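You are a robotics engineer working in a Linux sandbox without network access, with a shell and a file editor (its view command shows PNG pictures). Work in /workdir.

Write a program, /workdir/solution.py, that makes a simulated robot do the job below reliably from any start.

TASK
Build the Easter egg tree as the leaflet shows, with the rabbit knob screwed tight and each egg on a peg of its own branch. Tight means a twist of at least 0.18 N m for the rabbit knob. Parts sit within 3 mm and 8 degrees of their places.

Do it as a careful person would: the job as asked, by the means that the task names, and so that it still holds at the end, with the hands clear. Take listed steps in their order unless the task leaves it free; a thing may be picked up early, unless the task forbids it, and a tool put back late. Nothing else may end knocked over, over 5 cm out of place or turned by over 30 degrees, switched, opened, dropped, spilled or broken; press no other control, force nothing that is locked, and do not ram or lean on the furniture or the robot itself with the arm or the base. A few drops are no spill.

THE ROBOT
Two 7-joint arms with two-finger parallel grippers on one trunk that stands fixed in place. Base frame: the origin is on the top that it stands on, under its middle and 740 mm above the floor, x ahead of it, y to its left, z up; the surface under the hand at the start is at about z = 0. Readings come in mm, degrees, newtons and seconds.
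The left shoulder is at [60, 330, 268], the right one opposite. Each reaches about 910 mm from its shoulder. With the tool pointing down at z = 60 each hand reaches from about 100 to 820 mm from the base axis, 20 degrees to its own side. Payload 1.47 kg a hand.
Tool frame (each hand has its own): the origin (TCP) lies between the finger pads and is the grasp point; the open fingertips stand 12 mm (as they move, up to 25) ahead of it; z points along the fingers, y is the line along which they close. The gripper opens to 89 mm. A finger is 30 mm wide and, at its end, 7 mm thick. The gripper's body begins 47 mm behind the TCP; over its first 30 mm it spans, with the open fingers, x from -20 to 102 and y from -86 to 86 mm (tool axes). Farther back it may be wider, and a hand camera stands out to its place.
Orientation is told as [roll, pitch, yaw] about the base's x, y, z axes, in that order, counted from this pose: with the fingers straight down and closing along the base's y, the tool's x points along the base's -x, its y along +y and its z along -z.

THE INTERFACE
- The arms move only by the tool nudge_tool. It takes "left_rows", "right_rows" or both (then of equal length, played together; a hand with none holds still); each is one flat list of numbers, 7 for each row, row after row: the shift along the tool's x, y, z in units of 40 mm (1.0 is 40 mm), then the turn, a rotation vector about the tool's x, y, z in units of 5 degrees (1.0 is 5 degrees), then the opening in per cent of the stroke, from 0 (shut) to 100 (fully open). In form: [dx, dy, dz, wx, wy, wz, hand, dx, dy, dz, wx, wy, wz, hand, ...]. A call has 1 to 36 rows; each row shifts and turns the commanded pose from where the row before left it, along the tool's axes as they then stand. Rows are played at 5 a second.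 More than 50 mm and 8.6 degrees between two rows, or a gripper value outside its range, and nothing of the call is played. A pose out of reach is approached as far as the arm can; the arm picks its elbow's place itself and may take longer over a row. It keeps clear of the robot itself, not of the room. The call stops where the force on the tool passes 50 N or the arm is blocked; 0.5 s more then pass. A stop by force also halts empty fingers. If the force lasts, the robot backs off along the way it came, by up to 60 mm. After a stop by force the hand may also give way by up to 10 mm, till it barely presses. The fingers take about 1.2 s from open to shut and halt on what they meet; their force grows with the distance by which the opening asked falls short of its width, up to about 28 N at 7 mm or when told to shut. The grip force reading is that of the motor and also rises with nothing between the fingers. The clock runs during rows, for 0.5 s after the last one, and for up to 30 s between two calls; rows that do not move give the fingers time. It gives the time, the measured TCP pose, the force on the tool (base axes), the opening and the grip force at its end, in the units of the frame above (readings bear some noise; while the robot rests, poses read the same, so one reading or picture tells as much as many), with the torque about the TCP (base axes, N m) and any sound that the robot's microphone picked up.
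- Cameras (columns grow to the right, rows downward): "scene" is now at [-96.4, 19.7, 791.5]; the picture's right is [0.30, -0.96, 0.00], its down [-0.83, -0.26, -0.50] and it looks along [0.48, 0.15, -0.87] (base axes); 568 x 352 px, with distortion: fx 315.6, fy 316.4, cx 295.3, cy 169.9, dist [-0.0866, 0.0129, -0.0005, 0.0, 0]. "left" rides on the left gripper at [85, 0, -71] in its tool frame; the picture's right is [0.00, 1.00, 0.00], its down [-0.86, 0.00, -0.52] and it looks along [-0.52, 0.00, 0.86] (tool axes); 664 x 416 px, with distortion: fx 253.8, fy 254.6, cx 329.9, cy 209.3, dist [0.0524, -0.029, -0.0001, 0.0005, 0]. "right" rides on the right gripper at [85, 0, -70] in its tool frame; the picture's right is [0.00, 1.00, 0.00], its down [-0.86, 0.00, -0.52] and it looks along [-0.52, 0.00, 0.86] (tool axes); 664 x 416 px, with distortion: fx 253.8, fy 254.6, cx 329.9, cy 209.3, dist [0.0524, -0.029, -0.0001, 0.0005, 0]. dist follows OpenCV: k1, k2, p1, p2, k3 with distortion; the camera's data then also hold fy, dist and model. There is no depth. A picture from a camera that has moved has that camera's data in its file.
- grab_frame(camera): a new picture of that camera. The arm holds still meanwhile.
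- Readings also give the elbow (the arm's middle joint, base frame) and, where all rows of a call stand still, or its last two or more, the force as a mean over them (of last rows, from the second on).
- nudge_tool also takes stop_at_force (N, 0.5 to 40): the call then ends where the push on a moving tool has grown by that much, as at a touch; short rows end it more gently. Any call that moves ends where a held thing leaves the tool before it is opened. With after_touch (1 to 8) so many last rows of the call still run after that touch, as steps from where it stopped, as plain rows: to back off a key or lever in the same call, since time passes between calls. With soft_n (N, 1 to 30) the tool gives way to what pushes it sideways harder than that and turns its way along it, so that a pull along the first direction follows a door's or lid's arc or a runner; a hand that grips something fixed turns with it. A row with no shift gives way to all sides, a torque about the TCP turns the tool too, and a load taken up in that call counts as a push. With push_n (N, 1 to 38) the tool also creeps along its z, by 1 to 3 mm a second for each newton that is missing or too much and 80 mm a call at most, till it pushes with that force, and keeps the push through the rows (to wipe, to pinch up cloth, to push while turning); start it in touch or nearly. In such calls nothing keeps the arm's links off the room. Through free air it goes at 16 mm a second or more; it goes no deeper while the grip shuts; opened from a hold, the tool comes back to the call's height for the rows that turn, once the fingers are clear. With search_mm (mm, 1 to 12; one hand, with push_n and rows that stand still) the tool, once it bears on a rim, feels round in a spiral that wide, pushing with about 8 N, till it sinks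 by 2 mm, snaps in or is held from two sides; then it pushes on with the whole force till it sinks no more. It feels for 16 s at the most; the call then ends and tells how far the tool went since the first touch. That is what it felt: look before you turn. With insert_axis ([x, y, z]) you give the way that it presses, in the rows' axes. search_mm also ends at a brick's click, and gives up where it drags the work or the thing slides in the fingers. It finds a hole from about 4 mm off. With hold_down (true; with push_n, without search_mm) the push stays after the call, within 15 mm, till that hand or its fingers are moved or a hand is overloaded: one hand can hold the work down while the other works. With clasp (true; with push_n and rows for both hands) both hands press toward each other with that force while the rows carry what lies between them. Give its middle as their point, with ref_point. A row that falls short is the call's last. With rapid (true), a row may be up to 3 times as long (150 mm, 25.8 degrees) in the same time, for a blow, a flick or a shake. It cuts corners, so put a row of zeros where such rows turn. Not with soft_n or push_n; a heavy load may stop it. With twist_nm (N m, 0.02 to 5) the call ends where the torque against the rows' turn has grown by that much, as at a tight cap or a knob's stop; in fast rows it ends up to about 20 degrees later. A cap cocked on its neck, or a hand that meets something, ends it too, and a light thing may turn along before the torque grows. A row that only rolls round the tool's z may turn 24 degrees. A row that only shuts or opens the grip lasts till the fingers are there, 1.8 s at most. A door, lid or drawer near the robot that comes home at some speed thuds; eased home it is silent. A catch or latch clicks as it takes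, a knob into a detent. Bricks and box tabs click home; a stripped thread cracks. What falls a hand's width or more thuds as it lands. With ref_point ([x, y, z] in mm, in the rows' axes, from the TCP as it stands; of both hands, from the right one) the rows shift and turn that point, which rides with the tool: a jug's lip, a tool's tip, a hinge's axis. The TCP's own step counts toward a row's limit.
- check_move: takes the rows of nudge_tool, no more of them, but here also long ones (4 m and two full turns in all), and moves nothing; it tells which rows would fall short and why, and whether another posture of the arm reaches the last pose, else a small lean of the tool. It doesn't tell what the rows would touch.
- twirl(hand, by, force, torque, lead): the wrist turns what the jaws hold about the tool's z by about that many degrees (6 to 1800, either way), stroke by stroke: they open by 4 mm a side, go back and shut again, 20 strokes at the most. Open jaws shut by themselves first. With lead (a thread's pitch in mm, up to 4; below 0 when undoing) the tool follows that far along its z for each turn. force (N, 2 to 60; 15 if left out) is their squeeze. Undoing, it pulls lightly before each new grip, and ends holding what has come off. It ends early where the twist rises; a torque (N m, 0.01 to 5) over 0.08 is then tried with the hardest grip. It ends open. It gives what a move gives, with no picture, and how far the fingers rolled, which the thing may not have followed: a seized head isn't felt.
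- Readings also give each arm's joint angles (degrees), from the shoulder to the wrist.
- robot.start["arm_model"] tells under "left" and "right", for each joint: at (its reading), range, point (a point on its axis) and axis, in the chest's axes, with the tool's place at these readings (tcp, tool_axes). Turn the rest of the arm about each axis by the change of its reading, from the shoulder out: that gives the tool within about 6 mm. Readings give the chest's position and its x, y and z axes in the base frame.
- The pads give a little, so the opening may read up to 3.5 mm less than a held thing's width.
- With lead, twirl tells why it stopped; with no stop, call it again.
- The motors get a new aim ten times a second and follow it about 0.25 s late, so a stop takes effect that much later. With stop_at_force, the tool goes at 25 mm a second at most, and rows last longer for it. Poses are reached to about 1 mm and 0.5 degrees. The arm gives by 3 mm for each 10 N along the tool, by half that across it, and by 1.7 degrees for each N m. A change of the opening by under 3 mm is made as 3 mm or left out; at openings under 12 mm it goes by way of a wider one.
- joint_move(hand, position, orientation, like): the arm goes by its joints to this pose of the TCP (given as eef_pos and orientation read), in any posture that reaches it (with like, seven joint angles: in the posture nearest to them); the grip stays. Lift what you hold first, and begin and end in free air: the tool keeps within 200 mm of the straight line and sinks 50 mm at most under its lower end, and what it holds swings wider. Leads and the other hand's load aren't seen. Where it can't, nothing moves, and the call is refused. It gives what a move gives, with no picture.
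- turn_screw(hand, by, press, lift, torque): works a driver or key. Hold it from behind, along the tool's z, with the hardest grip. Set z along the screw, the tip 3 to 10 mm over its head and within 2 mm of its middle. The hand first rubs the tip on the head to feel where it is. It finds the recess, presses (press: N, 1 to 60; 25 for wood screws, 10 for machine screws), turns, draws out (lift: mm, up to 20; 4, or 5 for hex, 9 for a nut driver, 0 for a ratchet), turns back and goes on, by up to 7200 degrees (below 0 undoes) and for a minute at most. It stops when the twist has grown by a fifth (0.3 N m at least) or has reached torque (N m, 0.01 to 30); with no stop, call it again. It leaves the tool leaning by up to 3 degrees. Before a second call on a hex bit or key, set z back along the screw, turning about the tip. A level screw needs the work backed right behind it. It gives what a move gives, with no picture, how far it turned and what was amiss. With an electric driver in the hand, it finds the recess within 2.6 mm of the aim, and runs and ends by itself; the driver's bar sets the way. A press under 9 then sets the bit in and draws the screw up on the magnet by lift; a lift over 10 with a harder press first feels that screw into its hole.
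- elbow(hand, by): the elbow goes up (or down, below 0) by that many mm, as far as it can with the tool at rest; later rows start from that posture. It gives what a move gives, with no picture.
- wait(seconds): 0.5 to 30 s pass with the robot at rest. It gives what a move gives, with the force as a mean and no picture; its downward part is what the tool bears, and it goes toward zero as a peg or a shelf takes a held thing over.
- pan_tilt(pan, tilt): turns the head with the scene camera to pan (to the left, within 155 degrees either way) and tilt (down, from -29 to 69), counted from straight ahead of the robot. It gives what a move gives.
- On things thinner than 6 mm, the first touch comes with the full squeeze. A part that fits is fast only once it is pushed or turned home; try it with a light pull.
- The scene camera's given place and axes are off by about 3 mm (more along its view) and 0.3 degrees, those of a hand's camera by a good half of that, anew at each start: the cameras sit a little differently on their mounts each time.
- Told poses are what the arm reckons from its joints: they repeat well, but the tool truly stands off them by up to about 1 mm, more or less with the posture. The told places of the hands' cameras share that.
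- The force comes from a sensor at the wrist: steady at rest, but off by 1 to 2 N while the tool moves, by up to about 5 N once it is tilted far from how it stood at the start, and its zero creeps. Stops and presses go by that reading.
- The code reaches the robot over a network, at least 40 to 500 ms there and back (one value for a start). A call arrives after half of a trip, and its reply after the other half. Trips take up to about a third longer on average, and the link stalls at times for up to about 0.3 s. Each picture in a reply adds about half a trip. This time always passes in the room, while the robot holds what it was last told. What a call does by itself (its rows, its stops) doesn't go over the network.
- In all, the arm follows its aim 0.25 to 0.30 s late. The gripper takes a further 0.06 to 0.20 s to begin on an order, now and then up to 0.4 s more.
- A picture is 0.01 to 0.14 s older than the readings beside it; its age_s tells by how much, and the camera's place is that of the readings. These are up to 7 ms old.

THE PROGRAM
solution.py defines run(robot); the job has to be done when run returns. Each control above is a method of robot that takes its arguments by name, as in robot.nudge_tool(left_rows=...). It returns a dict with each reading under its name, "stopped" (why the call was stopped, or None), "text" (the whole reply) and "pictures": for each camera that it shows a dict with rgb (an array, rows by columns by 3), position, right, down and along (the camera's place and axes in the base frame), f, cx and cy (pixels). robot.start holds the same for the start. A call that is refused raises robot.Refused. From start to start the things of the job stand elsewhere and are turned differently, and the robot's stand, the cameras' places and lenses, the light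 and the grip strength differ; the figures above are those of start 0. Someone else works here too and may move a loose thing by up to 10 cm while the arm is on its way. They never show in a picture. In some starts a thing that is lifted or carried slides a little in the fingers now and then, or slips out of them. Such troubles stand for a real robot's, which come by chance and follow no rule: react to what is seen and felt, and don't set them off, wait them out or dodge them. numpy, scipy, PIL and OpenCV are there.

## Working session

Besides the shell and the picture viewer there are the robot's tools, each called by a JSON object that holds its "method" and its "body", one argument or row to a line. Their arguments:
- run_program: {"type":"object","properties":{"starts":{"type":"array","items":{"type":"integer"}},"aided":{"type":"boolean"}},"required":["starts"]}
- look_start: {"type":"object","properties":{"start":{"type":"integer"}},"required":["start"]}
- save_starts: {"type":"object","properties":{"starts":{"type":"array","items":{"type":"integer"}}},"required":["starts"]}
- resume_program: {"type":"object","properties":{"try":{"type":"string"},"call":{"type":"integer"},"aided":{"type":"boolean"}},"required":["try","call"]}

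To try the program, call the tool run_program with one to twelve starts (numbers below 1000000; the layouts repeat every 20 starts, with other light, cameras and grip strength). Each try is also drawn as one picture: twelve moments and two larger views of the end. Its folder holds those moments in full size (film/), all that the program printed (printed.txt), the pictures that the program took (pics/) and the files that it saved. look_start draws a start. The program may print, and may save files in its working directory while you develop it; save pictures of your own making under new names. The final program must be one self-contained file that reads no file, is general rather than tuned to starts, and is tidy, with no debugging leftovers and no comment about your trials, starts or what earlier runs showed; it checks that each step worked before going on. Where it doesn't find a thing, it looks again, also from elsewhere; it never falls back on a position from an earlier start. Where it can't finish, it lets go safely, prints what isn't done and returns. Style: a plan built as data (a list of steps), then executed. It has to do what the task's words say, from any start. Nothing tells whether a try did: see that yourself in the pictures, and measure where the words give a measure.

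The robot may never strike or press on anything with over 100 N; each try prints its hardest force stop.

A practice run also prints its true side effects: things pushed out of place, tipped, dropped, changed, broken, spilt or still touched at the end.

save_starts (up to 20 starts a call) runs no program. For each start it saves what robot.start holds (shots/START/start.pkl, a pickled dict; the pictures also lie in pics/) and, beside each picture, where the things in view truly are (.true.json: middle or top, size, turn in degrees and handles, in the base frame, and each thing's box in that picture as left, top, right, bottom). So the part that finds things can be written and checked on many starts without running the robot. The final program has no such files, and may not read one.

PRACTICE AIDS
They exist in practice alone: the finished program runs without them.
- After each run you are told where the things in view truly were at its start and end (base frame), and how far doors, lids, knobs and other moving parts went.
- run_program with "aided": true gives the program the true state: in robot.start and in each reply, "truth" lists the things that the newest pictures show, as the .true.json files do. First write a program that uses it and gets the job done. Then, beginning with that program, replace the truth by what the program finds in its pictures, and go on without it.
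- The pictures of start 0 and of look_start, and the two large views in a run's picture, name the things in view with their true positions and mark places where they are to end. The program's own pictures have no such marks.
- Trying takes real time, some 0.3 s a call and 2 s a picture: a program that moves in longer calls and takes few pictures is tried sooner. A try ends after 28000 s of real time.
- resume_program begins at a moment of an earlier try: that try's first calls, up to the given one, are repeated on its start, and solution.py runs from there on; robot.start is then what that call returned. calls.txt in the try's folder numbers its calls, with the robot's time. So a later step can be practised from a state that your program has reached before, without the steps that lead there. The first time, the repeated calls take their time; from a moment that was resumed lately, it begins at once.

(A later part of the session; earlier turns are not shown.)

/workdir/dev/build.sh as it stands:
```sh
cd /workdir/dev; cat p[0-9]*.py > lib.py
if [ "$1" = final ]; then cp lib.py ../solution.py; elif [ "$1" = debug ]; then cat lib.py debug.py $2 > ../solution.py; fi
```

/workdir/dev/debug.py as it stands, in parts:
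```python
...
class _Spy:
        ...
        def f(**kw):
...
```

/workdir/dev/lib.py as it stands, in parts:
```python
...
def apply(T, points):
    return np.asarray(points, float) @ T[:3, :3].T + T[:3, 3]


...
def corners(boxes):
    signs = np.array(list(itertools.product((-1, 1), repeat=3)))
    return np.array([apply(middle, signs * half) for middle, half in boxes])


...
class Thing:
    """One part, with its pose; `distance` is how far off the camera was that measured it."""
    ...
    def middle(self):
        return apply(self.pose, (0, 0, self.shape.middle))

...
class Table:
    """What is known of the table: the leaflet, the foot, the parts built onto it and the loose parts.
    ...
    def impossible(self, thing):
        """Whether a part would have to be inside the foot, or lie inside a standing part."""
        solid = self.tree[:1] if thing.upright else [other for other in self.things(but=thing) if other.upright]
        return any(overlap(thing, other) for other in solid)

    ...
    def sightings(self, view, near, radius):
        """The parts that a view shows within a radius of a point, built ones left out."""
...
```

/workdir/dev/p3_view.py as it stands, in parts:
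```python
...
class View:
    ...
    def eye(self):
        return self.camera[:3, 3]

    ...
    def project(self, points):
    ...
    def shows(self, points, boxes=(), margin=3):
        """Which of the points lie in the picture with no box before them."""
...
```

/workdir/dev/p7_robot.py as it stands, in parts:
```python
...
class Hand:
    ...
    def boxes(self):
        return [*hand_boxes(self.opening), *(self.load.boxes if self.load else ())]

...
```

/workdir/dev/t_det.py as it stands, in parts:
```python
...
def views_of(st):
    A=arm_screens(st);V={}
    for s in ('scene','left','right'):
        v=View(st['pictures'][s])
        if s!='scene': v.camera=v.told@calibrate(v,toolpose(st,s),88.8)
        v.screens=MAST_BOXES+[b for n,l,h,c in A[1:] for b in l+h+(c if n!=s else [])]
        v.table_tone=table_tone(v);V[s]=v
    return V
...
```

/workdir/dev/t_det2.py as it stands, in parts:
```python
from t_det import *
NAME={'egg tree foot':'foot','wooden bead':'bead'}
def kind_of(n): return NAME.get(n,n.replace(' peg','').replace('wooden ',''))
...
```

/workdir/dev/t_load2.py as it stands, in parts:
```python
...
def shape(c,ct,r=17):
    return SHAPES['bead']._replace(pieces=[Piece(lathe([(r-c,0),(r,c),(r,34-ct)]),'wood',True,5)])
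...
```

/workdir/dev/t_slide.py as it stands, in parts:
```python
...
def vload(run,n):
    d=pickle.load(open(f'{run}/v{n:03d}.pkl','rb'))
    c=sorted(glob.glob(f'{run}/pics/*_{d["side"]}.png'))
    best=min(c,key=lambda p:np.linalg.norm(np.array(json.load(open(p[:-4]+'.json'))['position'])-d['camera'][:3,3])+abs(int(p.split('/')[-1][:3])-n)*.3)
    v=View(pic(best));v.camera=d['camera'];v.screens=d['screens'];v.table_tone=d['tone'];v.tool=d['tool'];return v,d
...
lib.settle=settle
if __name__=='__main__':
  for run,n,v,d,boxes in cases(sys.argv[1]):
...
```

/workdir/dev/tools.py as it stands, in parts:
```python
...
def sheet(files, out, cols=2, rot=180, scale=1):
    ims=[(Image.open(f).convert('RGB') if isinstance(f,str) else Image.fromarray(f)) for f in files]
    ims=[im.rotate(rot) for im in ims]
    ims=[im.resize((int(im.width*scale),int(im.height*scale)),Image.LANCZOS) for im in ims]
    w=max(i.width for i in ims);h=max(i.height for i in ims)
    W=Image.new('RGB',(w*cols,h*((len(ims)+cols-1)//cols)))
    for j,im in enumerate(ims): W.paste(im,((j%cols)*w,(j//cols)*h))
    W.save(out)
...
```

```bash
cd /workdir/dev && sed -i 's/v.camera=v.told@calibrate(v,toolpose(st,s),88.8)/v.camera=toolpose(st,s)@calibrate(v,toolpose(st,s),88.8)/' t_det.py && cat > t_reg.py <<'E'
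"""python3 t_reg.py pattern tones out: sightings in all saved views against what was known"""
from t_slide import *
import multiprocessing as mp
def table_of(d):
    tb=Table(d['leaflet'])
    for i,(k,T,l) in enumerate(d['things']):
        if k=='foot': tb.foot=Thing(k,T,300)
        elif l: tb.loose.append(Thing(k,T,300))
        else: tb.built[i]=Thing(k,T)
    return tb
NAME={'egg tree foot':'foot','wooden bead':'bead'}
kind_of=lambda n:NAME.get(n,n.replace(' peg',''))
def one(f):
    run=f.rsplit('/',1)[0];n=int(f.split('/')[-1][1:4]);v,d=vload(run,n)
    if d['load'] or not any(l for k,T,l in d['things']): return []
    tb=table_of(d);out=[];tag=f'{run[-11:]}:{n} {d["side"][0]}'
    found=tb.sightings(v,np.zeros(3),2000)
    truth=[t for t in d['truth'] if t['centre'][2]<35]
    for x in found:
        if x.kind=='foot' or tb.impossible(x): continue
        c=[t for t in truth if kind_of(t['name'])==x.kind and np.linalg.norm(x.middle[:2]-t['centre'][:2])<30]
        k=[o for o in tb.loose if o.kind==x.kind and np.linalg.norm(x.middle-o.middle)<30]
        if c:
            up=c[0]['tilt']<20;e=np.linalg.norm(apply(x.pose,(0,0,x.shape.height/2))[:2]-c[0]['centre'][:2])
            out.append((tag,x.kind,'ok' if up==x.upright and e<4+x.distance/80 else f'WRONG up={x.upright} e={e:.0f}',round(x.distance)))
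        elif k: out.append((tag,x.kind,'ok' if k[0].upright==x.upright else f'DIFFERS up={x.upright}',round(x.distance)))
        else: out.append((tag,x.kind,f'EXTRA {x.middle.round()} up={x.upright}',round(x.distance)))
    for o in tb.loose:
        dist=np.sum((v.eye-o.middle)**2)/v.eye[2]
        if not any(x.kind==o.kind and np.linalg.norm(x.middle-o.middle)<30 for x in found) and v.shows(corners(o.boxes).reshape(-1,3),tb.boxes(but=o)).mean()>.9:
            out.append((tag,o.kind,'MISS' if dist>400 else 'NEARMISS',round(dist)))
    return out
if __name__=='__main__':
    fs=sorted(f for p in sys.argv[1].split(',') for f in glob.glob(f'/workdir/runs/{p}*/v*.pkl'))
    with mp.Pool(2) as p: R=[r for rs in p.map(one,fs,8) for r in rs]
    open(sys.argv[2],'w').write('\n'.join(' '.join(map(str,r)) for r in R)+'\n')
    print(len(fs),sorted(Counter((r[1].split()[-1],r[2].split()[0]) for r in R).items()))
E
sh build.sh; export OMP_NUM_THREADS=1 OPENBLAS_NUM_THREADS=1; time python3 t_reg.py 020,021 reg0.txt; grep -v " ok \| MISS" reg0.txt | cut -c1-120
```

```text
417 [(('bead', 'MISS'), 1), (('bead', 'ok'), 180), (('branch', 'MISS'), 9), (('branch', 'NEARMISS'), 1), (('branch', 'ok'), 146), (('egg', 'EXTRA'), 1), (('egg', 'MISS'), 18), (('egg', 'NEARMISS'), 4), (('egg', 'ok'), 787), (('knob', 'EXTRA'), 30), (('knob', 'MISS'), 4), (('knob', 'NEARMISS'), 6), (('knob', 'WRONG'), 1), (('knob', 'ok'), 86)]
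/020_start0:39 l rabbit knob EXTRA [453. 200.  41.] up=False 320
/020_start0:39 l rabbit knob EXTRA [379. 202.  41.] up=False 321
/020_start0:39 l rabbit knob EXTRA [366. 451.  16.] up=False 931
/020_start0:92 l rabbit knob EXTRA [378. 210.  41.] up=False 379
/020_start0:208 l rabbit knob EXTRA [101. 294.  16.] up=False 825
/020_start0:244 l blue egg NEARMISS 175
/020_start0:286 l yellow egg NEARMISS 209
/020_start0:291 s yellow egg EXTRA [477. -66.  22.] up=True 1176
/020_start8:60 l rabbit knob NEARMISS 210
021_start21:75 r rabbit knob EXTRA [257. 156.  16.] up=False 876
021_start21:92 r rabbit knob EXTRA [ 347. -167.   41.] up=False 378
021_start22:56 r rabbit knob EXTRA [ 248. -315.   16.] up=False 1034
021_start22:108 r rabbit knob EXTRA [371. -50.  41.] up=False 383
021_start22:108 r rabbit knob EXTRA [284. -51.  41.] up=False 382
021_start23:40 l rabbit knob EXTRA [345. 434.  16.] up=False 997
021_start23:101 l rabbit knob EXTRA [234. 164.  41.] up=False 383
021_start23:101 l rabbit knob EXTRA [321. 167.  41.] up=False 383
021_start23:118 r rabbit knob EXTRA [ 112. -328.   16.] up=False 1180
021_start24:54 l long branch NEARMISS 318
021_start24:120 r rabbit knob EXTRA [335.  91.  41.] up=False 382
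021_start24:120 r rabbit knob EXTRA [392.  27.  41.] up=False 382
021_start24:140 r rabbit knob EXTRA [400.  30.  39.] up=True 341
021_start24:330 l yellow egg NEARMISS 177
021_start28:60 l rabbit knob NEARMISS 216
021_start28:185 r rabbit knob EXTRA [105. 312.  16.] up=False 394
021_start28:204 l rabbit knob EXTRA [235. 496.  16.] up=False 960
021_start28:240 r rabbit knob EXTRA [ 108. -301.   16.] up=False 1343
021_start28:263 l rabbit knob NEARMISS 206
021_start28:271 l rabbit knob WRONG up=False e=18 228
021_start28:295 s rabbit knob EXTRA [206. -14.  16.] up=False 872
021_start28:463 r rabbit knob EXTRA [344. 226.  41.] up=False 236
021_start28:525 r purple egg NEARMISS 181
021_start31:86 l rabbit knob EXTRA [  40. -106.   16.] up=False 968
021_start31:102 l rabbit knob EXTRA [200. 134.  41.] up=False 383
021_start31:102 l rabbit knob EXTRA [264. 192.  41.] up=False 383
021_start31:118 l rabbit knob EXTRA [198. 132.  41.] up=False 338
021_start31:132 s rabbit knob EXTRA [257. 196.  41.] up=False 913
021_start31:221 r rabbit knob EXTRA [  62. -275.   16.] up=False 1345
021_start31:272 l rabbit knob EXTRA [183. 117.  41.] up=False 271
021_start31:306 r rabbit knob NEARMISS 251
021_start31:344 r rabbit knob EXTRA [359.  98.  41.] up=False 304
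021_start31:344 r rabbit knob NEARMISS 286
021_start31:364 r rabbit knob NEARMISS 313
real	1m29.300s
user	2m48.395s
sys	0m4.944s
```

```bash
cd /workdir/dev && cat > t_id2.py <<'E'
from t_reg import *
_m=lib.measure;ims=[]
for a in sys.argv[1:]:
    run,n,tone=a.split(':');v,d=vload(glob.glob('/workdir/runs/'+run+'*')[0],int(n));tb=table_of(d);S=[]
    o=min((t for t in tb.loose if t.shape.tone==tone),key=lambda t:np.linalg.norm(t.middle-v.eye));print(a,o.middle,o.upright)
    def m(t,*a,**k):
        s=_m(t,*a,**k)
        if t.shape.tone==tone and np.linalg.norm(t.middle-o.middle)<40: print('  ',t.kind,'up' if t.upright else 'ly',t.middle.round(),'->',s.thing.middle.round(1),'sup %.2f col %.2f con %.2f sh %.2f d %.0f'%(s.support,s.colour,s.contrast,s.share,s.thing.distance));S.append(s)
        return s
    lib.measure=m
    print('  =>',[(t.kind,t.middle.round(),t.upright) for t in tb.sightings(v,o.middle,60)])
    u=np.clip(v.project(o.middle).astype(int),60,v.size-60);s=np.s_[u[1]-60:u[1]+60,u[0]-60:u[0]+60]
    up=lambda im:cv2.resize(im.astype(np.uint8),(360,360),interpolation=cv2.INTER_CUBIC)
    ims+=[up(255*(v.rgb[s]/255)**.7),up(255*np.dstack([v.tone(tone)[s]]*3))]
sheet(ims,'/workdir/pics/z.png',4)
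E
python3 t_id2.py 020_start0:244:blue 020_start0:286:yellow 021_start24:330:yellow 021_start28:525:purple 020_start8:60:white 021_start28:60:white
```

```text
020_start0:244:blue [130.7  -41.92  19.  ] False
  => []
020_start0:286:yellow [ 314.65 -157.63   19.  ] False
  => []
021_start24:330:yellow [ 257.38 -241.37   22.  ] True
  => []
021_start28:525:purple [ 431.62 -260.77   22.  ] True
  => []
020_start8:60:white [256.73  78.41  16.  ] False
  => []
021_start28:60:white [256.71  80.8   16.  ] False
  => []
```

View /workdir/pics/z.png

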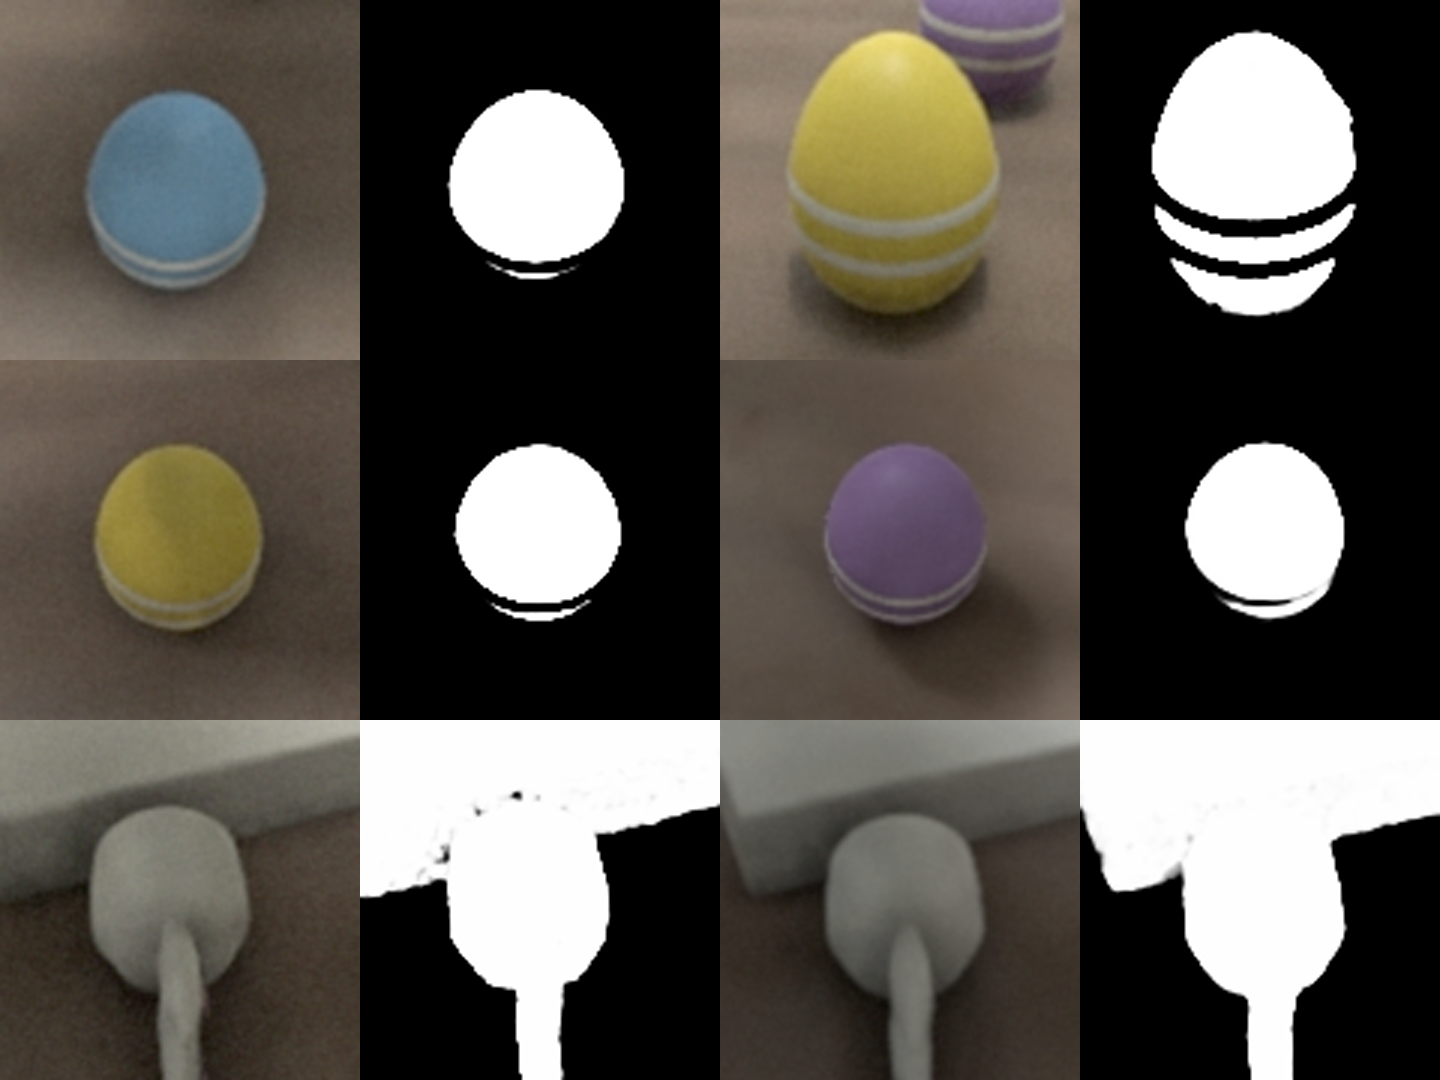

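```bash
cd /workdir/dev; ls; wc -l p*.py; cat p0_head.py p1_geom.py p2_parts.py p3_view.py
```

```text
_r.py
base.py
build.sh
debug.py
det3.txt
det4.txt
det_new.txt
det_old.txt
e1.py
e2.py
e3.py
e4.py
e5.py
e6.py
e7.py
e8.py
e9.py
ed.py
eggs.pkl
lg.sh
lib.py
m.py
mo.py
old1
old2
old3
p0_head.py
p1_geom.py
p2_parts.py
p3_view.py
p4_hand.py
p5_arm.py
p6_find.py
p7_robot.py
p8_plan.py
p90_cell.py
p91_job.py
pl.sh
plan_a.txt
plan_all.txt
plan_b.txt
r.py
reg0.txt
res.sh
t_arm.py
t_bias.py
t_bias2.py
t_cal.py
t_cal2.py
t_col.py
t_col2.py
t_det.py
t_det2.py
t_dim.py
t_dim2.py
t_dim3.py
t_egg.py
t_egg2.py
t_egg3.py
t_egg4.py
t_egg5.py
t_fing.py
t_fing2.py
t_fit.py
t_foot.py
t_id.py
t_id2.py
t_k.py
t_k2.py
t_k3.py
t_kin.py
t_kn.py
t_leaf.py
t_load.py
t_load2.py
t_map.py
t_plan.py
t_pole.py
t_reg.py
t_show.py
t_slide.py
t_st.py
t_why.py
tools.py
vt.py
why.py
   18 p0_head.py
  115 p1_geom.py
  115 p2_parts.py
  261 p3_view.py
   62 p4_hand.py
  148 p5_arm.py
  253 p6_find.py
  149 p7_robot.py
  346 p8_plan.py
  249 p90_cell.py
  252 p91_job.py
 1968 total
"""Builds the Easter egg tree: threads the branches and beads on the post, screws the
rabbit knob on and sets the eggs on their pegs.

Lengths are in mm, angles in degrees, forces in N. A pose is a 4 x 4 matrix in the base
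frame. A part's own frame lies in the middle of its underside, with z up.
"""
import copy
import functools
import itertools
import math
from collections import Counter, namedtuple

import cv2
import numpy as np
from scipy.ndimage import gaussian_filter1d
from scipy.spatial.distance import cdist
from scipy.spatial.transform import Rotation

# ---------------------------------------------------------------- geometry

X, Y, Z = np.eye(3)
DOWN = np.diag([-1.0, 1.0, -1.0])


def pose(position=(0, 0, 0), axes=None):
    T = np.eye(4)
    T[:3, 3] = position
    if axes is not None:
        T[:3, :3] = axes
    return T


def turn(vector):
    """The rotation matrix of a rotation vector in degrees."""
    return Rotation.from_rotvec(np.asarray(vector, float), degrees=True).as_matrix()


def nearest_rotation(matrix):
    u, _, vt = np.linalg.svd(np.asarray(matrix, float))
    return u @ vt


def turn_between(a, b):
    """The rotation vector, in base axes, that takes the axes of pose a to those of pose b."""
    return Rotation.from_matrix(b[:3, :3] @ a[:3, :3].T).as_rotvec(degrees=True)


def separation(a, b):
    """How far apart two poses are, a degree counting as a millimetre."""
    return float(np.linalg.norm(np.r_[a[:3, 3] - b[:3, 3], turn_between(a, b)]))


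def shifted(T, by):
    return pose(T[:3, 3] + by, T[:3, :3])


def inverse(T):
    return pose(-T[:3, :3].T @ T[:3, 3], T[:3, :3].T)


def apply(T, points):
    return np.asarray(points, float) @ T[:3, :3].T + T[:3, 3]


def unit(v):
    return v / np.maximum(np.linalg.norm(v, axis=-1, keepdims=True), 1e-9)


def angle(a, b):
    return math.degrees(math.acos(np.clip(unit(a) @ unit(b), -1, 1)))


def heading(v):
    return math.degrees(math.atan2(v[1], v[0]))


def wrapped(degrees):
    return (degrees + 180) % 360 - 180


def spun(degrees, position=(0, 0, 0)):
    return pose(position, turn((0, 0, degrees)))


def flat_distance(a, b):
    return float(np.linalg.norm(a[:2, 3] - b[:2, 3]))


def lathe(profile, at=(0, 0)):
    """Points on a body of revolution, from (radius, height) pairs."""
    a = np.linspace(0, 2 * math.pi, 48, endpoint=False)
    return np.concatenate([np.c_[at[0] + r * np.cos(a), at[1] + r * np.sin(a), np.full(48, z)]
                           for r, z in profile])


def slab(half_x, half_y, heights, corner=0.0):
    """Points on the rims of a rectangular slab with rounded corners."""
    a = np.radians(np.linspace(0, 90, 5))
    quarter = np.r_[np.c_[half_x - corner + corner * np.cos(a), half_y - corner + corner * np.sin(a)],
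                    [(x, half_y) for x in np.arange(0, half_x - corner, 12)],
                    [(half_x, y) for y in np.arange(0, half_y - corner, 12)]]
    rim = np.concatenate([quarter * s for s in ((1, 1), (-1, 1), (-1, -1), (1, -1))])
    return np.concatenate([np.c_[rim, np.full(len(rim), z)] for z in heights])


def box(low, high):
    """A box as (pose of its middle, half sizes)."""
    low, high = np.asarray(low, float), np.asarray(high, float)
    return pose((low + high) / 2), np.abs(high - low) / 2


def moved_boxes(T, boxes):
    return [(T @ middle, half) for middle, half in boxes]


def moved_balls(T, balls):
    return np.c_[apply(T, balls[:, :3]), balls[:, 3]]


def corners(boxes):
    signs = np.array(list(itertools.product((-1, 1), repeat=3)))
    return np.array([apply(middle, signs * half) for middle, half in boxes])


def box_gaps(points, boxes):
    """The distance of each point from each box, below 0 inside it; the boxes make the first axis."""
    frames = np.array([middle for middle, _ in boxes], np.float32)
    halves = np.array([half for _, half in boxes], np.float32)[:, None]
    beyond = np.abs((points.reshape(-1, 3).astype(np.float32) - frames[:, None, :3, 3]) @ frames[:, :3, :3]) - halves
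    gaps = np.linalg.norm(np.maximum(beyond, 0), axis=-1) + np.minimum(beyond.max(-1), 0)
    return gaps.reshape(len(boxes), *points.shape[:-1])


# ---------------------------------------------------------------- the parts

# A convex piece of a part, whose outline can be looked for. Pieces with a tone are
# searched from afar by their colour, which reaches `depth` inward from the outline;
# sharp ones are then measured by their edges. The outline counts only `above` a height.
# A painted piece is a light ring round the part, of which only the near side shows.
Piece = namedtuple("Piece", "points tone sharp depth above painted", defaults=(None, True, 6.0, -1.0, False))
# Boxes and balls (x, y, z, radius) both fill the part; `width` is where it is gripped,
# and spins are the turns that leave it the same.
Shape = namedtuple("Shape", "family tone width middle height spins pieces boxes balls")

BRANCH_THICKNESS, PEG_TOP, BEAD_HEIGHT = 14.0, 25.0, 34.0
PLATE_TOP, COLLAR_TOP, POST_TOP, STUD_TOP = 25.0, 40.0, 197.0, 209.0
BRANCH_LENGTHS = {"longest branch": 260.0, "long branch": 218.0, "short branch": 170.0,
                  "shortest branch": 130.0}
EGG_COLOURS = ("pink", "blue", "yellow", "purple")
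EGG_PROFILE = [(11.0, 0), (13.9, 3), (16.3, 7), (18.2, 12), (19.1, 17), (19.2, 22), (18.45, 27), (17.1, 32),
               (15.0, 37), (12.2, 42), (8.7, 46), (4.55, 48.7), (0.0, 50)]
EGG_STRIPES = [(19.2, 17.2), (18.8, 25.25)]
KNOB_PROFILE = [(12.7, 0), (15.9, 4), (15.9, 21), (11.0, 30)]
ALL_ROUND = range(0, 360, 15)


def peg_reach(kind):
    return BRANCH_LENGTHS[kind] / 2 - 15.0


def peg_piece(x):
    return Piece(lathe([(2.9, BRANCH_THICKNESS), (2.9, PEG_TOP - 1.2), (1.9, PEG_TOP - 0.2)], (x, 0)))


def branch_shape(kind):
    half, reach = BRANCH_LENGTHS[kind] / 2, peg_reach(kind)
    pieces = [Piece(slab(half, 14, (0, BRANCH_THICKNESS), 6), "green", False, 12),
              Piece(slab(half - 0.2, 13.9, (BRANCH_THICKNESS,), 6)), Piece(slab(7.45, 7.45, (BRANCH_THICKNESS,))),
              peg_piece(reach), peg_piece(-reach)]
    balls = [(x, y, 7, 8) for x in np.linspace(7 - half, half - 7, int(half / 5)) for y in (-6.5, 6.5)]
    balls += [(x, 0, PEG_TOP - 4, 4.5) for x in (-reach, reach)]
    return Shape("branch", "green", 28.0, 7.0, PEG_TOP, (0, 180), pieces,
                 [box((-half, -14, 0), (half, 14, BRANCH_THICKNESS))], np.array(balls))


def egg_shape(colour):
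    boxes = [box((-12, -12, 0), (12, 12, 47)), box((-16.5, -16.5, 7), (16.5, 16.5, 35))]
    pieces = [Piece(lathe(EGG_PROFILE), colour, True, 15, above=19),
              Piece(lathe([(18.6, 26.6)]), colour, False, 15, painted=True),
              *(Piece(lathe([stripe]), painted=True) for stripe in EGG_STRIPES)]
    return Shape("egg", colour, 38.0, 22.0, 50.0, ALL_ROUND, pieces, boxes,
                 np.array([(0, 0, 19.5, 19.5), (0, 0, 35, 15)]))


def bead_shape():
    pieces = [Piece(lathe([(16.1, 0), (17, 0.9), (17, BEAD_HEIGHT - 0.9)]), "wood", True, 5),
              Piece(lathe([(11.15, BEAD_HEIGHT)]))]
    balls = [(x, y, z, 10) for x in (-5.5, 5.5) for y in (-5.5, 5.5) for z in (7, 17, 27)]
    return Shape("bead", "wood", 33.0, 17.0, BEAD_HEIGHT, ALL_ROUND, pieces,
                 [box((-15, -15, 0), (15, 15, BEAD_HEIGHT))], np.array(balls))


def knob_shape():
    return Shape("knob", "white", 32.0, 14.0, 59.0, ALL_ROUND, [Piece(lathe(KNOB_PROFILE), "white", True, 12)],
                 [box((-14, -14, 0), (14, 14, 30)), box((-10, -10, 30), (10, 10, 59))],
                 np.array([(0, 0, 14, 17), (0, 0, 36, 11), (0, 0, 48, 13)]))


def foot_shape():
    post = np.r_[slab(6.9, 6.9, np.arange(COLLAR_TOP, POST_TOP - 6, 12)), slab(6.9, 6.9, (POST_TOP - 3,)),
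                 slab(4, 4, (POST_TOP,))]
    pieces = [Piece(slab(95, 65, (0, PLATE_TOP), 1), "white", False, 30), Piece(slab(94.7, 64.7, (PLATE_TOP,), 1)),
              Piece(post), Piece(lathe([(2.8, POST_TOP), (2.8, STUD_TOP - 1), (2, STUD_TOP)]))]
    balls = [(x, y, 12, 14) for x in np.linspace(-84, 84, 11) for y in np.linspace(-54, 54, 8)]
    balls += [(0, 0, 22, 19)] + [(0, 0, z, 9) for z in np.linspace(44, POST_TOP - 6, 19)] + [(0, 0, STUD_TOP - 4, 4)]
    boxes = [box((-95, -65, 0), (95, 65, PLATE_TOP)), box((-18, -18, PLATE_TOP), (18, 18, COLLAR_TOP)),
             box((-7, -7, COLLAR_TOP), (7, 7, POST_TOP - 2))]
    return Shape("foot", "white", 14.0, 12.0, STUD_TOP, (0, 180), pieces, boxes, np.array(balls))


# A part's place on the tree. `height` counts from the table, or from the branch that the part
# stands `on`, at one `end` or in the middle; `turn` is a branch's direction from the foot's long side.
Place = namedtuple("Place", "kind height turn on end", defaults=(0, None, 0))


def tip_height(place):
    """How far above its place a part meets the tip of its stud or peg."""
    return (PEG_TOP if place.on else STUD_TOP) - place.height


SHAPES = {**{kind: branch_shape(kind) for kind in BRANCH_LENGTHS},
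          **{colour + " egg": egg_shape(colour) for colour in EGG_COLOURS},
          "bead": bead_shape(), "rabbit knob": knob_shape(), "foot": foot_shape()}


class Thing:
    """One part, with its pose; `distance` is how far off the camera was that measured it."""

    def __init__(self, kind, where, distance=0.0):
        self.kind, self.shape, self.pose, self.distance = kind, SHAPES[kind], where, distance

    @property
    def middle(self):
        return apply(self.pose, (0, 0, self.shape.middle))

    @property
    def upright(self):
        return self.pose[2, 2] > 0.9

    @property
    def boxes(self):
        return moved_boxes(self.pose, self.shape.boxes)

    @property
    def balls(self):
        return moved_balls(self.pose, self.shape.balls)


# ---------------------------------------------------------------- pictures

# Colours as (log red/green, log blue/green), counted from the table's colour.
TONES = {"table": (0.0, 0.0), "white": (-0.165, 0.09), "wood": (0.0, -0.16), "green": (-0.37, -0.17),
         "pink": (0.27, 0.29), "blue": (-0.56, 0.39), "yellow": (-0.05, -0.78), "purple": (0.06, 0.59)}


class View:
    """A picture with its camera's pose, and the boxes that may hide things in it."""

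    def __init__(self, picture):
        self.camera = pose(picture["position"], nearest_rotation([picture[k] for k in ("right", "down", "along")]).T)
        self.focal = np.array([picture["f"], picture.get("fy", picture["f"])], float)
        self.centre = np.array([picture["cx"], picture["cy"]], float)
        self.lens = np.array(picture.get("dist", np.zeros(5)), float)
        self.rgb = np.asarray(picture["rgb"], np.float32)
        self.smooth = cv2.GaussianBlur(self.rgb, (0, 0), 0.6)
        logs = np.log(cv2.GaussianBlur(self.rgb, (0, 0), 0.9) + 4)
        self.chroma = logs[..., [0, 2]] - logs[..., [1]]
        self.light = logs[..., 1]
        self.size = np.array(self.rgb.shape[1::-1])
        self.table_tone, self.screens, self.maps = None, [], {}

    @property
    def eye(self):
        return self.camera[:3, 3]

    def seen_from(self, frame):
        """The same view, with all poses counted from that frame."""
        other = copy.copy(self)
        other.camera = inverse(frame) @ self.camera
        other.screens = moved_boxes(inverse(frame), self.screens)
        return other

    def local(self, points):
        return (np.asarray(points, float) - self.eye) @ self.camera[:3, :3]

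    def pixels_per_mm(self, point):
        return self.focal[0] / np.linalg.norm(point - self.eye)

    def project(self, points):
        c = self.local(points)
        x, y = np.moveaxis(c[..., :2] / np.maximum(c[..., 2:], 1e-3), -1, 0)
        k1, k2, p1, p2, k3 = self.lens
        r2 = np.minimum(x * x + y * y, 3.0)
        gain = 1 + r2 * (k1 + r2 * (k2 + r2 * k3))
        bent = np.stack([x * gain + 2 * p1 * x * y + p2 * (r2 + 2 * x * x),
                         y * gain + p1 * (r2 + 2 * y * y) + 2 * p2 * x * y], -1)
        return bent * self.focal + self.centre

    def rays(self, pixels):
        plain = ((np.asarray(pixels, float) - self.centre) / self.focal).reshape(-1, 1, 2)
        straight = cv2.undistortPoints(plain, np.eye(3), self.lens).reshape(-1, 2)
        return unit(np.c_[straight, np.ones(len(straight))] @ self.camera[:3, :3].T)

    def on_level(self, pixels, height):
        """Where the rays through these pixels meet a level plane."""
        rays = self.rays(pixels)
        return self.eye + rays * (height - self.eye[2]) / np.minimum(rays[:, 2:], -1e-3)

    def shows(self, points, boxes=(), margin=3):
        """Which of the points lie in the picture with no box before them."""
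        pixels = self.project(points)
        clear = ((pixels >= margin) & (pixels <= self.size - 1 - margin)).all(1) & (self.local(points)[:, 2] > 15)
        boxes = [*self.screens, *boxes]
        if boxes and clear.any():
            clear[clear] = ~crosses(points[clear], self.eye, boxes)
        return clear

    def tone(self, name):
        """How surely each pixel has that colour, from 0 to 1."""
        if not self.maps:
            self.maps.update(classify(self.chroma - self.table_tone, self.light))
        return self.maps[name]

    def sample(self, image, pixels, mode=cv2.INTER_LINEAR):
        pixels = pixels.astype(np.float32)
        grid = pixels if pixels.ndim == 3 else pixels[None]
        values = cv2.remap(image, grid[..., 0], grid[..., 1], mode, borderMode=cv2.BORDER_REPLICATE)
        return values if pixels.ndim == 3 else values[0]


def local_cast(chroma, light):
    """How far shade or sheen shifts the table's colour round each pixel."""
    browner = -unit(np.array(TONES["white"]))
    along, across = chroma @ browner, chroma @ (browner[::-1] * (1, -1))
    table = (along > -0.08) & (along < 0.13) & (np.abs(across) < 0.07) & (light > 3.2)
    stack = np.dstack([chroma * table[..., None], table]).astype(np.float32)
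    stack = cv2.GaussianBlur(stack, (0, 0), 12) + 0.2 * cv2.blur(stack, (121, 121))
    return stack[..., :2] / (stack[..., 2:] + 0.03)


def classify(chroma, light):
    """Soft maps of the colours. Each colour may be paler or deeper than its entry in TONES."""
    white = np.array(TONES["white"], np.float32)
    offset = (chroma - local_cast(chroma, light) - white).astype(np.float32)
    misses = {}
    for name, tone in TONES.items():
        axis = np.array(tone, np.float32) - white
        if name == "white":
            misses[name] = np.linalg.norm(offset + 0.1 * white, axis=-1)
            continue
        share = np.clip(offset @ axis / (axis @ axis), *{"table": (0.8, 1.3), "wood": (0.75, 1.7)}.get(name, (0.65, 1.8)))
        misses[name] = np.linalg.norm(offset - share[..., None] * axis, axis=-1)
    least = np.min(list(misses.values()), axis=0)
    odds = {name: np.exp((least - miss) / 0.012) for name, miss in misses.items()}
    scale = np.clip((light - 2.9) / 0.4, 0, 1) / sum(odds.values())
    return {name: (value * scale).astype(np.float32) for name, value in odds.items()}


def crosses(points, eye, boxes):
    """Whether the line from each point to the eye runs through any of the boxes."""
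    frames = np.array([middle for middle, _ in boxes])
    halves = np.array([half for _, half in boxes])[:, None]
    start = (points - frames[:, None, :3, 3]) @ frames[:, :3, :3]
    way = (eye - frames[:, None, :3, 3]) @ frames[:, :3, :3] - start
    way = np.where(np.abs(way) < 1e-6, 1e-6, way)
    a, b = (-halves - start) / way, (halves - start) / way
    enter = np.maximum(np.minimum(a, b).max(-1), 0)
    leave = np.minimum(np.maximum(a, b).min(-1), 1)
    return ((leave - enter) * np.linalg.norm(way, axis=-1) > 0.5).any(0)


# ---------------------------------------------------------------- fitting a shape to its edges

Match = namedtuple("Match", "points pixels normals weights reach")
# `support` is the share of the `count` visible outline points that lie on an edge.
Fit = namedtuple("Fit", "pose support count")


def outline(view, points):
    """Points some three pixels apart on the outline of a convex piece, with its outward normals."""
    local = view.local(points)
    ahead = local[:, 2] > 15
    if ahead.sum() < 3:
        return np.zeros((0, 3)), np.zeros((0, 2))
    points, local = points[ahead], local[ahead]
    hull = cv2.convexHull((1000 * local[:, :2] / local[:, 2:]).astype(np.float32), returnPoints=False).ravel()
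    hull = np.r_[hull, hull[0]]
    run = np.r_[0, np.cumsum(np.linalg.norm(np.diff(unit(local[hull]), axis=0), axis=1))]
    marks = np.arange(0.5, max(8, run[-1] * view.focal[0] / 3), 1.0)
    marks *= run[-1] / (marks[-1] + 0.5)
    side = np.clip(np.searchsorted(run, marks) - 1, 0, len(hull) - 2)
    a, b = points[hull[side]], points[hull[side + 1]]
    on_line = a + (b - a) * ((marks - run[side]) / np.maximum(run[side + 1] - run[side], 1e-9))[:, None]
    along = unit(view.project(on_line + 0.01 * (b - a)) - view.project(on_line))
    return on_line, np.c_[along[:, 1], -along[:, 0]]


def colour_edges(view, pixels, normals, image, reach, inward):
    """Along each normal, the place where the colour ends."""
    steps = np.arange(-min(reach, inward), reach + 0.1, 0.5)
    profile = view.sample(image, pixels[:, None] + steps[:, None] * normals[:, None]) - 0.5
    total = np.cumsum(profile, axis=1)
    best = total.argmax(1)
    inside = total.max(1) - np.minimum(total.min(1, where=np.arange(len(steps)) <= best[:, None], initial=0), 0)
    outside = total.max(1) - total[:, -1]
    return steps[best] + 0.25, np.clip(np.maximum(np.minimum(inside, 2 * outside + 0.3), 0.3 * outside / len(steps)), 0, 1)


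def sharp_edges(view, pixels, normals, reach, stripe=0.0):
    """Along each normal, the nearest strong change of colour, or the middle of a light stripe of that width."""
    span = max(1, round(2 * stripe))
    steps = np.arange(-reach - (span + 1) / 2, reach + (span + 1) / 2 + 0.1, 0.5)
    line = pixels[:, None] + steps[:, None] * normals[:, None]
    across = (normals[:, ::-1] * (1, -1))[:, None]
    profile = sum(view.sample(view.smooth, line + k * across, cv2.INTER_CUBIC) for k in (-1, 0, 1)) / 3
    if stripe:
        pale = gaussian_filter1d(profile.min(-1), span / 4, axis=1)
        slope = pale[:, span:-span] - (pale[:, 2 * span:] + pale[:, :-2 * span]) / 2
    else:
        slope = np.linalg.norm(profile[:, 2:] - profile[:, :-2], axis=-1)
    before, here, after = slope[:, :-2], slope[:, 1:-1], slope[:, 2:]
    places = steps[span + 1:-span - 1]
    merit = np.where((here >= before) & (here > after), here, 0) * np.exp(-0.5 * (places / reach) ** 2)
    pick = np.arange(len(pixels)), merit.argmax(1)
    fine = 0.25 * (before[pick] - after[pick]) / np.minimum(before[pick] - 2 * here[pick] + after[pick], -1e-6)
    return places[pick[1]] + np.clip(fine, -0.25, 0.25), np.clip((merit[pick] - 3) / 12, 0, 1)


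def visible_outline(view, T, piece, boxes):
    """The visible points of a piece's outline, their normals, and their share of the whole outline."""
    points, normals = outline(view, apply(T, piece.points))
    own, eye = apply(inverse(T), points), apply(inverse(T), view.eye)
    counts = (unit(own * (1, 1, 0)) * unit(eye - own)).sum(1) > 0.3 if piece.painted else own[:, 2] > piece.above
    shown = view.shows(points, boxes)
    keep = counts & shown
    return points[keep], normals[keep], shown.mean() if keep.any() else 0.0


def match_piece(view, T, piece, boxes, reach, by_colour):
    """The edges within `reach` mm of a piece's outline."""
    points, normals, share = visible_outline(view, T, piece, boxes)
    if not share:
        return None
    pixels, scale = view.project(points), view.pixels_per_mm(points.mean(0))
    if piece.painted and scale < 1:
        return None
    reach = float(np.clip(round(2 * reach * scale) / 2, 1.5, 25))
    if by_colour:
        offsets, weights = colour_edges(view, pixels, normals, view.tone(piece.tone), reach, max(2, piece.depth * scale))
    else:
        offsets, weights = sharp_edges(view, pixels, normals, reach, 1.8 * scale * piece.painted)
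    return Match(apply(inverse(T), points), pixels + offsets[:, None] * normals, normals, weights, reach)


def settle(view, T, start, matches, sigma, pivot):
    """Moves pose T onto the matched edges; sigma is how far it may stray from start (3 shifts, 3 turns)."""
    own, pixels, normals, weights = (np.concatenate([m[k] for m in matches]) for k in range(4))
    scale = np.concatenate([np.full(len(m.weights), max(0.35, m.reach / 4)) for m in matches])
    for _ in range(4):
        middle, points = apply(T, pivot), apply(T, own)
        local = view.local(points)
        pull = normals * view.focal / local[:, 2:]
        pull = np.c_[pull, -(pull * local[:, :2]).sum(1) / local[:, 2]] @ view.camera[:3, :3].T
        rows = np.c_[pull, np.radians(np.cross(points - middle, pull))] * sigma
        misses = ((pixels - view.project(points)) * normals).sum(1)
        trust = weights / (1 + (misses / scale) ** 2) / (2 * scale) ** 2
        strayed = np.r_[middle - apply(start, pivot), turn_between(start, T)] / np.maximum(sigma, 1e-3)
        step = sigma * np.linalg.solve(rows.T @ (rows * trust[:, None]) + np.eye(6),
                                       rows.T @ (trust * misses) - strayed * (sigma > 0))
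        T = pose(middle + step[:3], turn(step[3:])) @ pose(-middle) @ T
    return Fit(T, float(np.mean((weights > 0.15) & (np.abs(misses) < 0.9))), len(misses))


def fit(view, T, shape, sigma, other_boxes=(), reach=2.5):
    """The pose within about `reach` mm of T at which the shape's outlines lie on the edges in the view."""
    result = Fit(T, 0.0, 0)
    stages = [(r, True) for r in (20, 10, 4) if r <= reach] + [(2.5, False), (1.2, False), (0.6, False)]
    own_boxes = [] if shape.spins is ALL_ROUND else [(middle, half - 0.8) for middle, half in shape.boxes]
    for stage, by_colour in stages:
        boxes = [*other_boxes, *moved_boxes(result.pose, own_boxes)]
        matches = [match_piece(view, result.pose, piece, boxes, stage, by_colour)
                   for piece in shape.pieces if (piece.tone if by_colour else piece.sharp)]
        matches = [m for m in matches if m is not None]
        if matches:
            result = settle(view, result.pose, T, matches, np.asarray(sigma, float), (0, 0, shape.middle))
    return result


def best_fit(fits, least=0.55):
    """The best of some fits, which are made one by one, the likeliest first; None if none is good."""
    best = None
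    for found in fits:
        if found.count >= 25 and found.support > (best.support + 0.03 if best else least):
            best = found
            if best.support > 0.77:
                break
    return best


def colour_match(view, T, shape, other_boxes=()):
    """How much of the shape's colour lies just inside its outline, how much more than outside, and the share in view."""
    points, normals, share = visible_outline(view, T, shape.pieces[0], other_boxes)
    if not share:
        return 0.0, 0.0, 0.0
    pixels, step = view.project(points), normals * (1.2 + 2.5 * view.pixels_per_mm(points.mean(0)))
    inside, outside = (float(view.sample(view.tone(shape.tone), pixels + k * step).mean()) for k in (-1, 1))
    return inside, inside - outside, share
```

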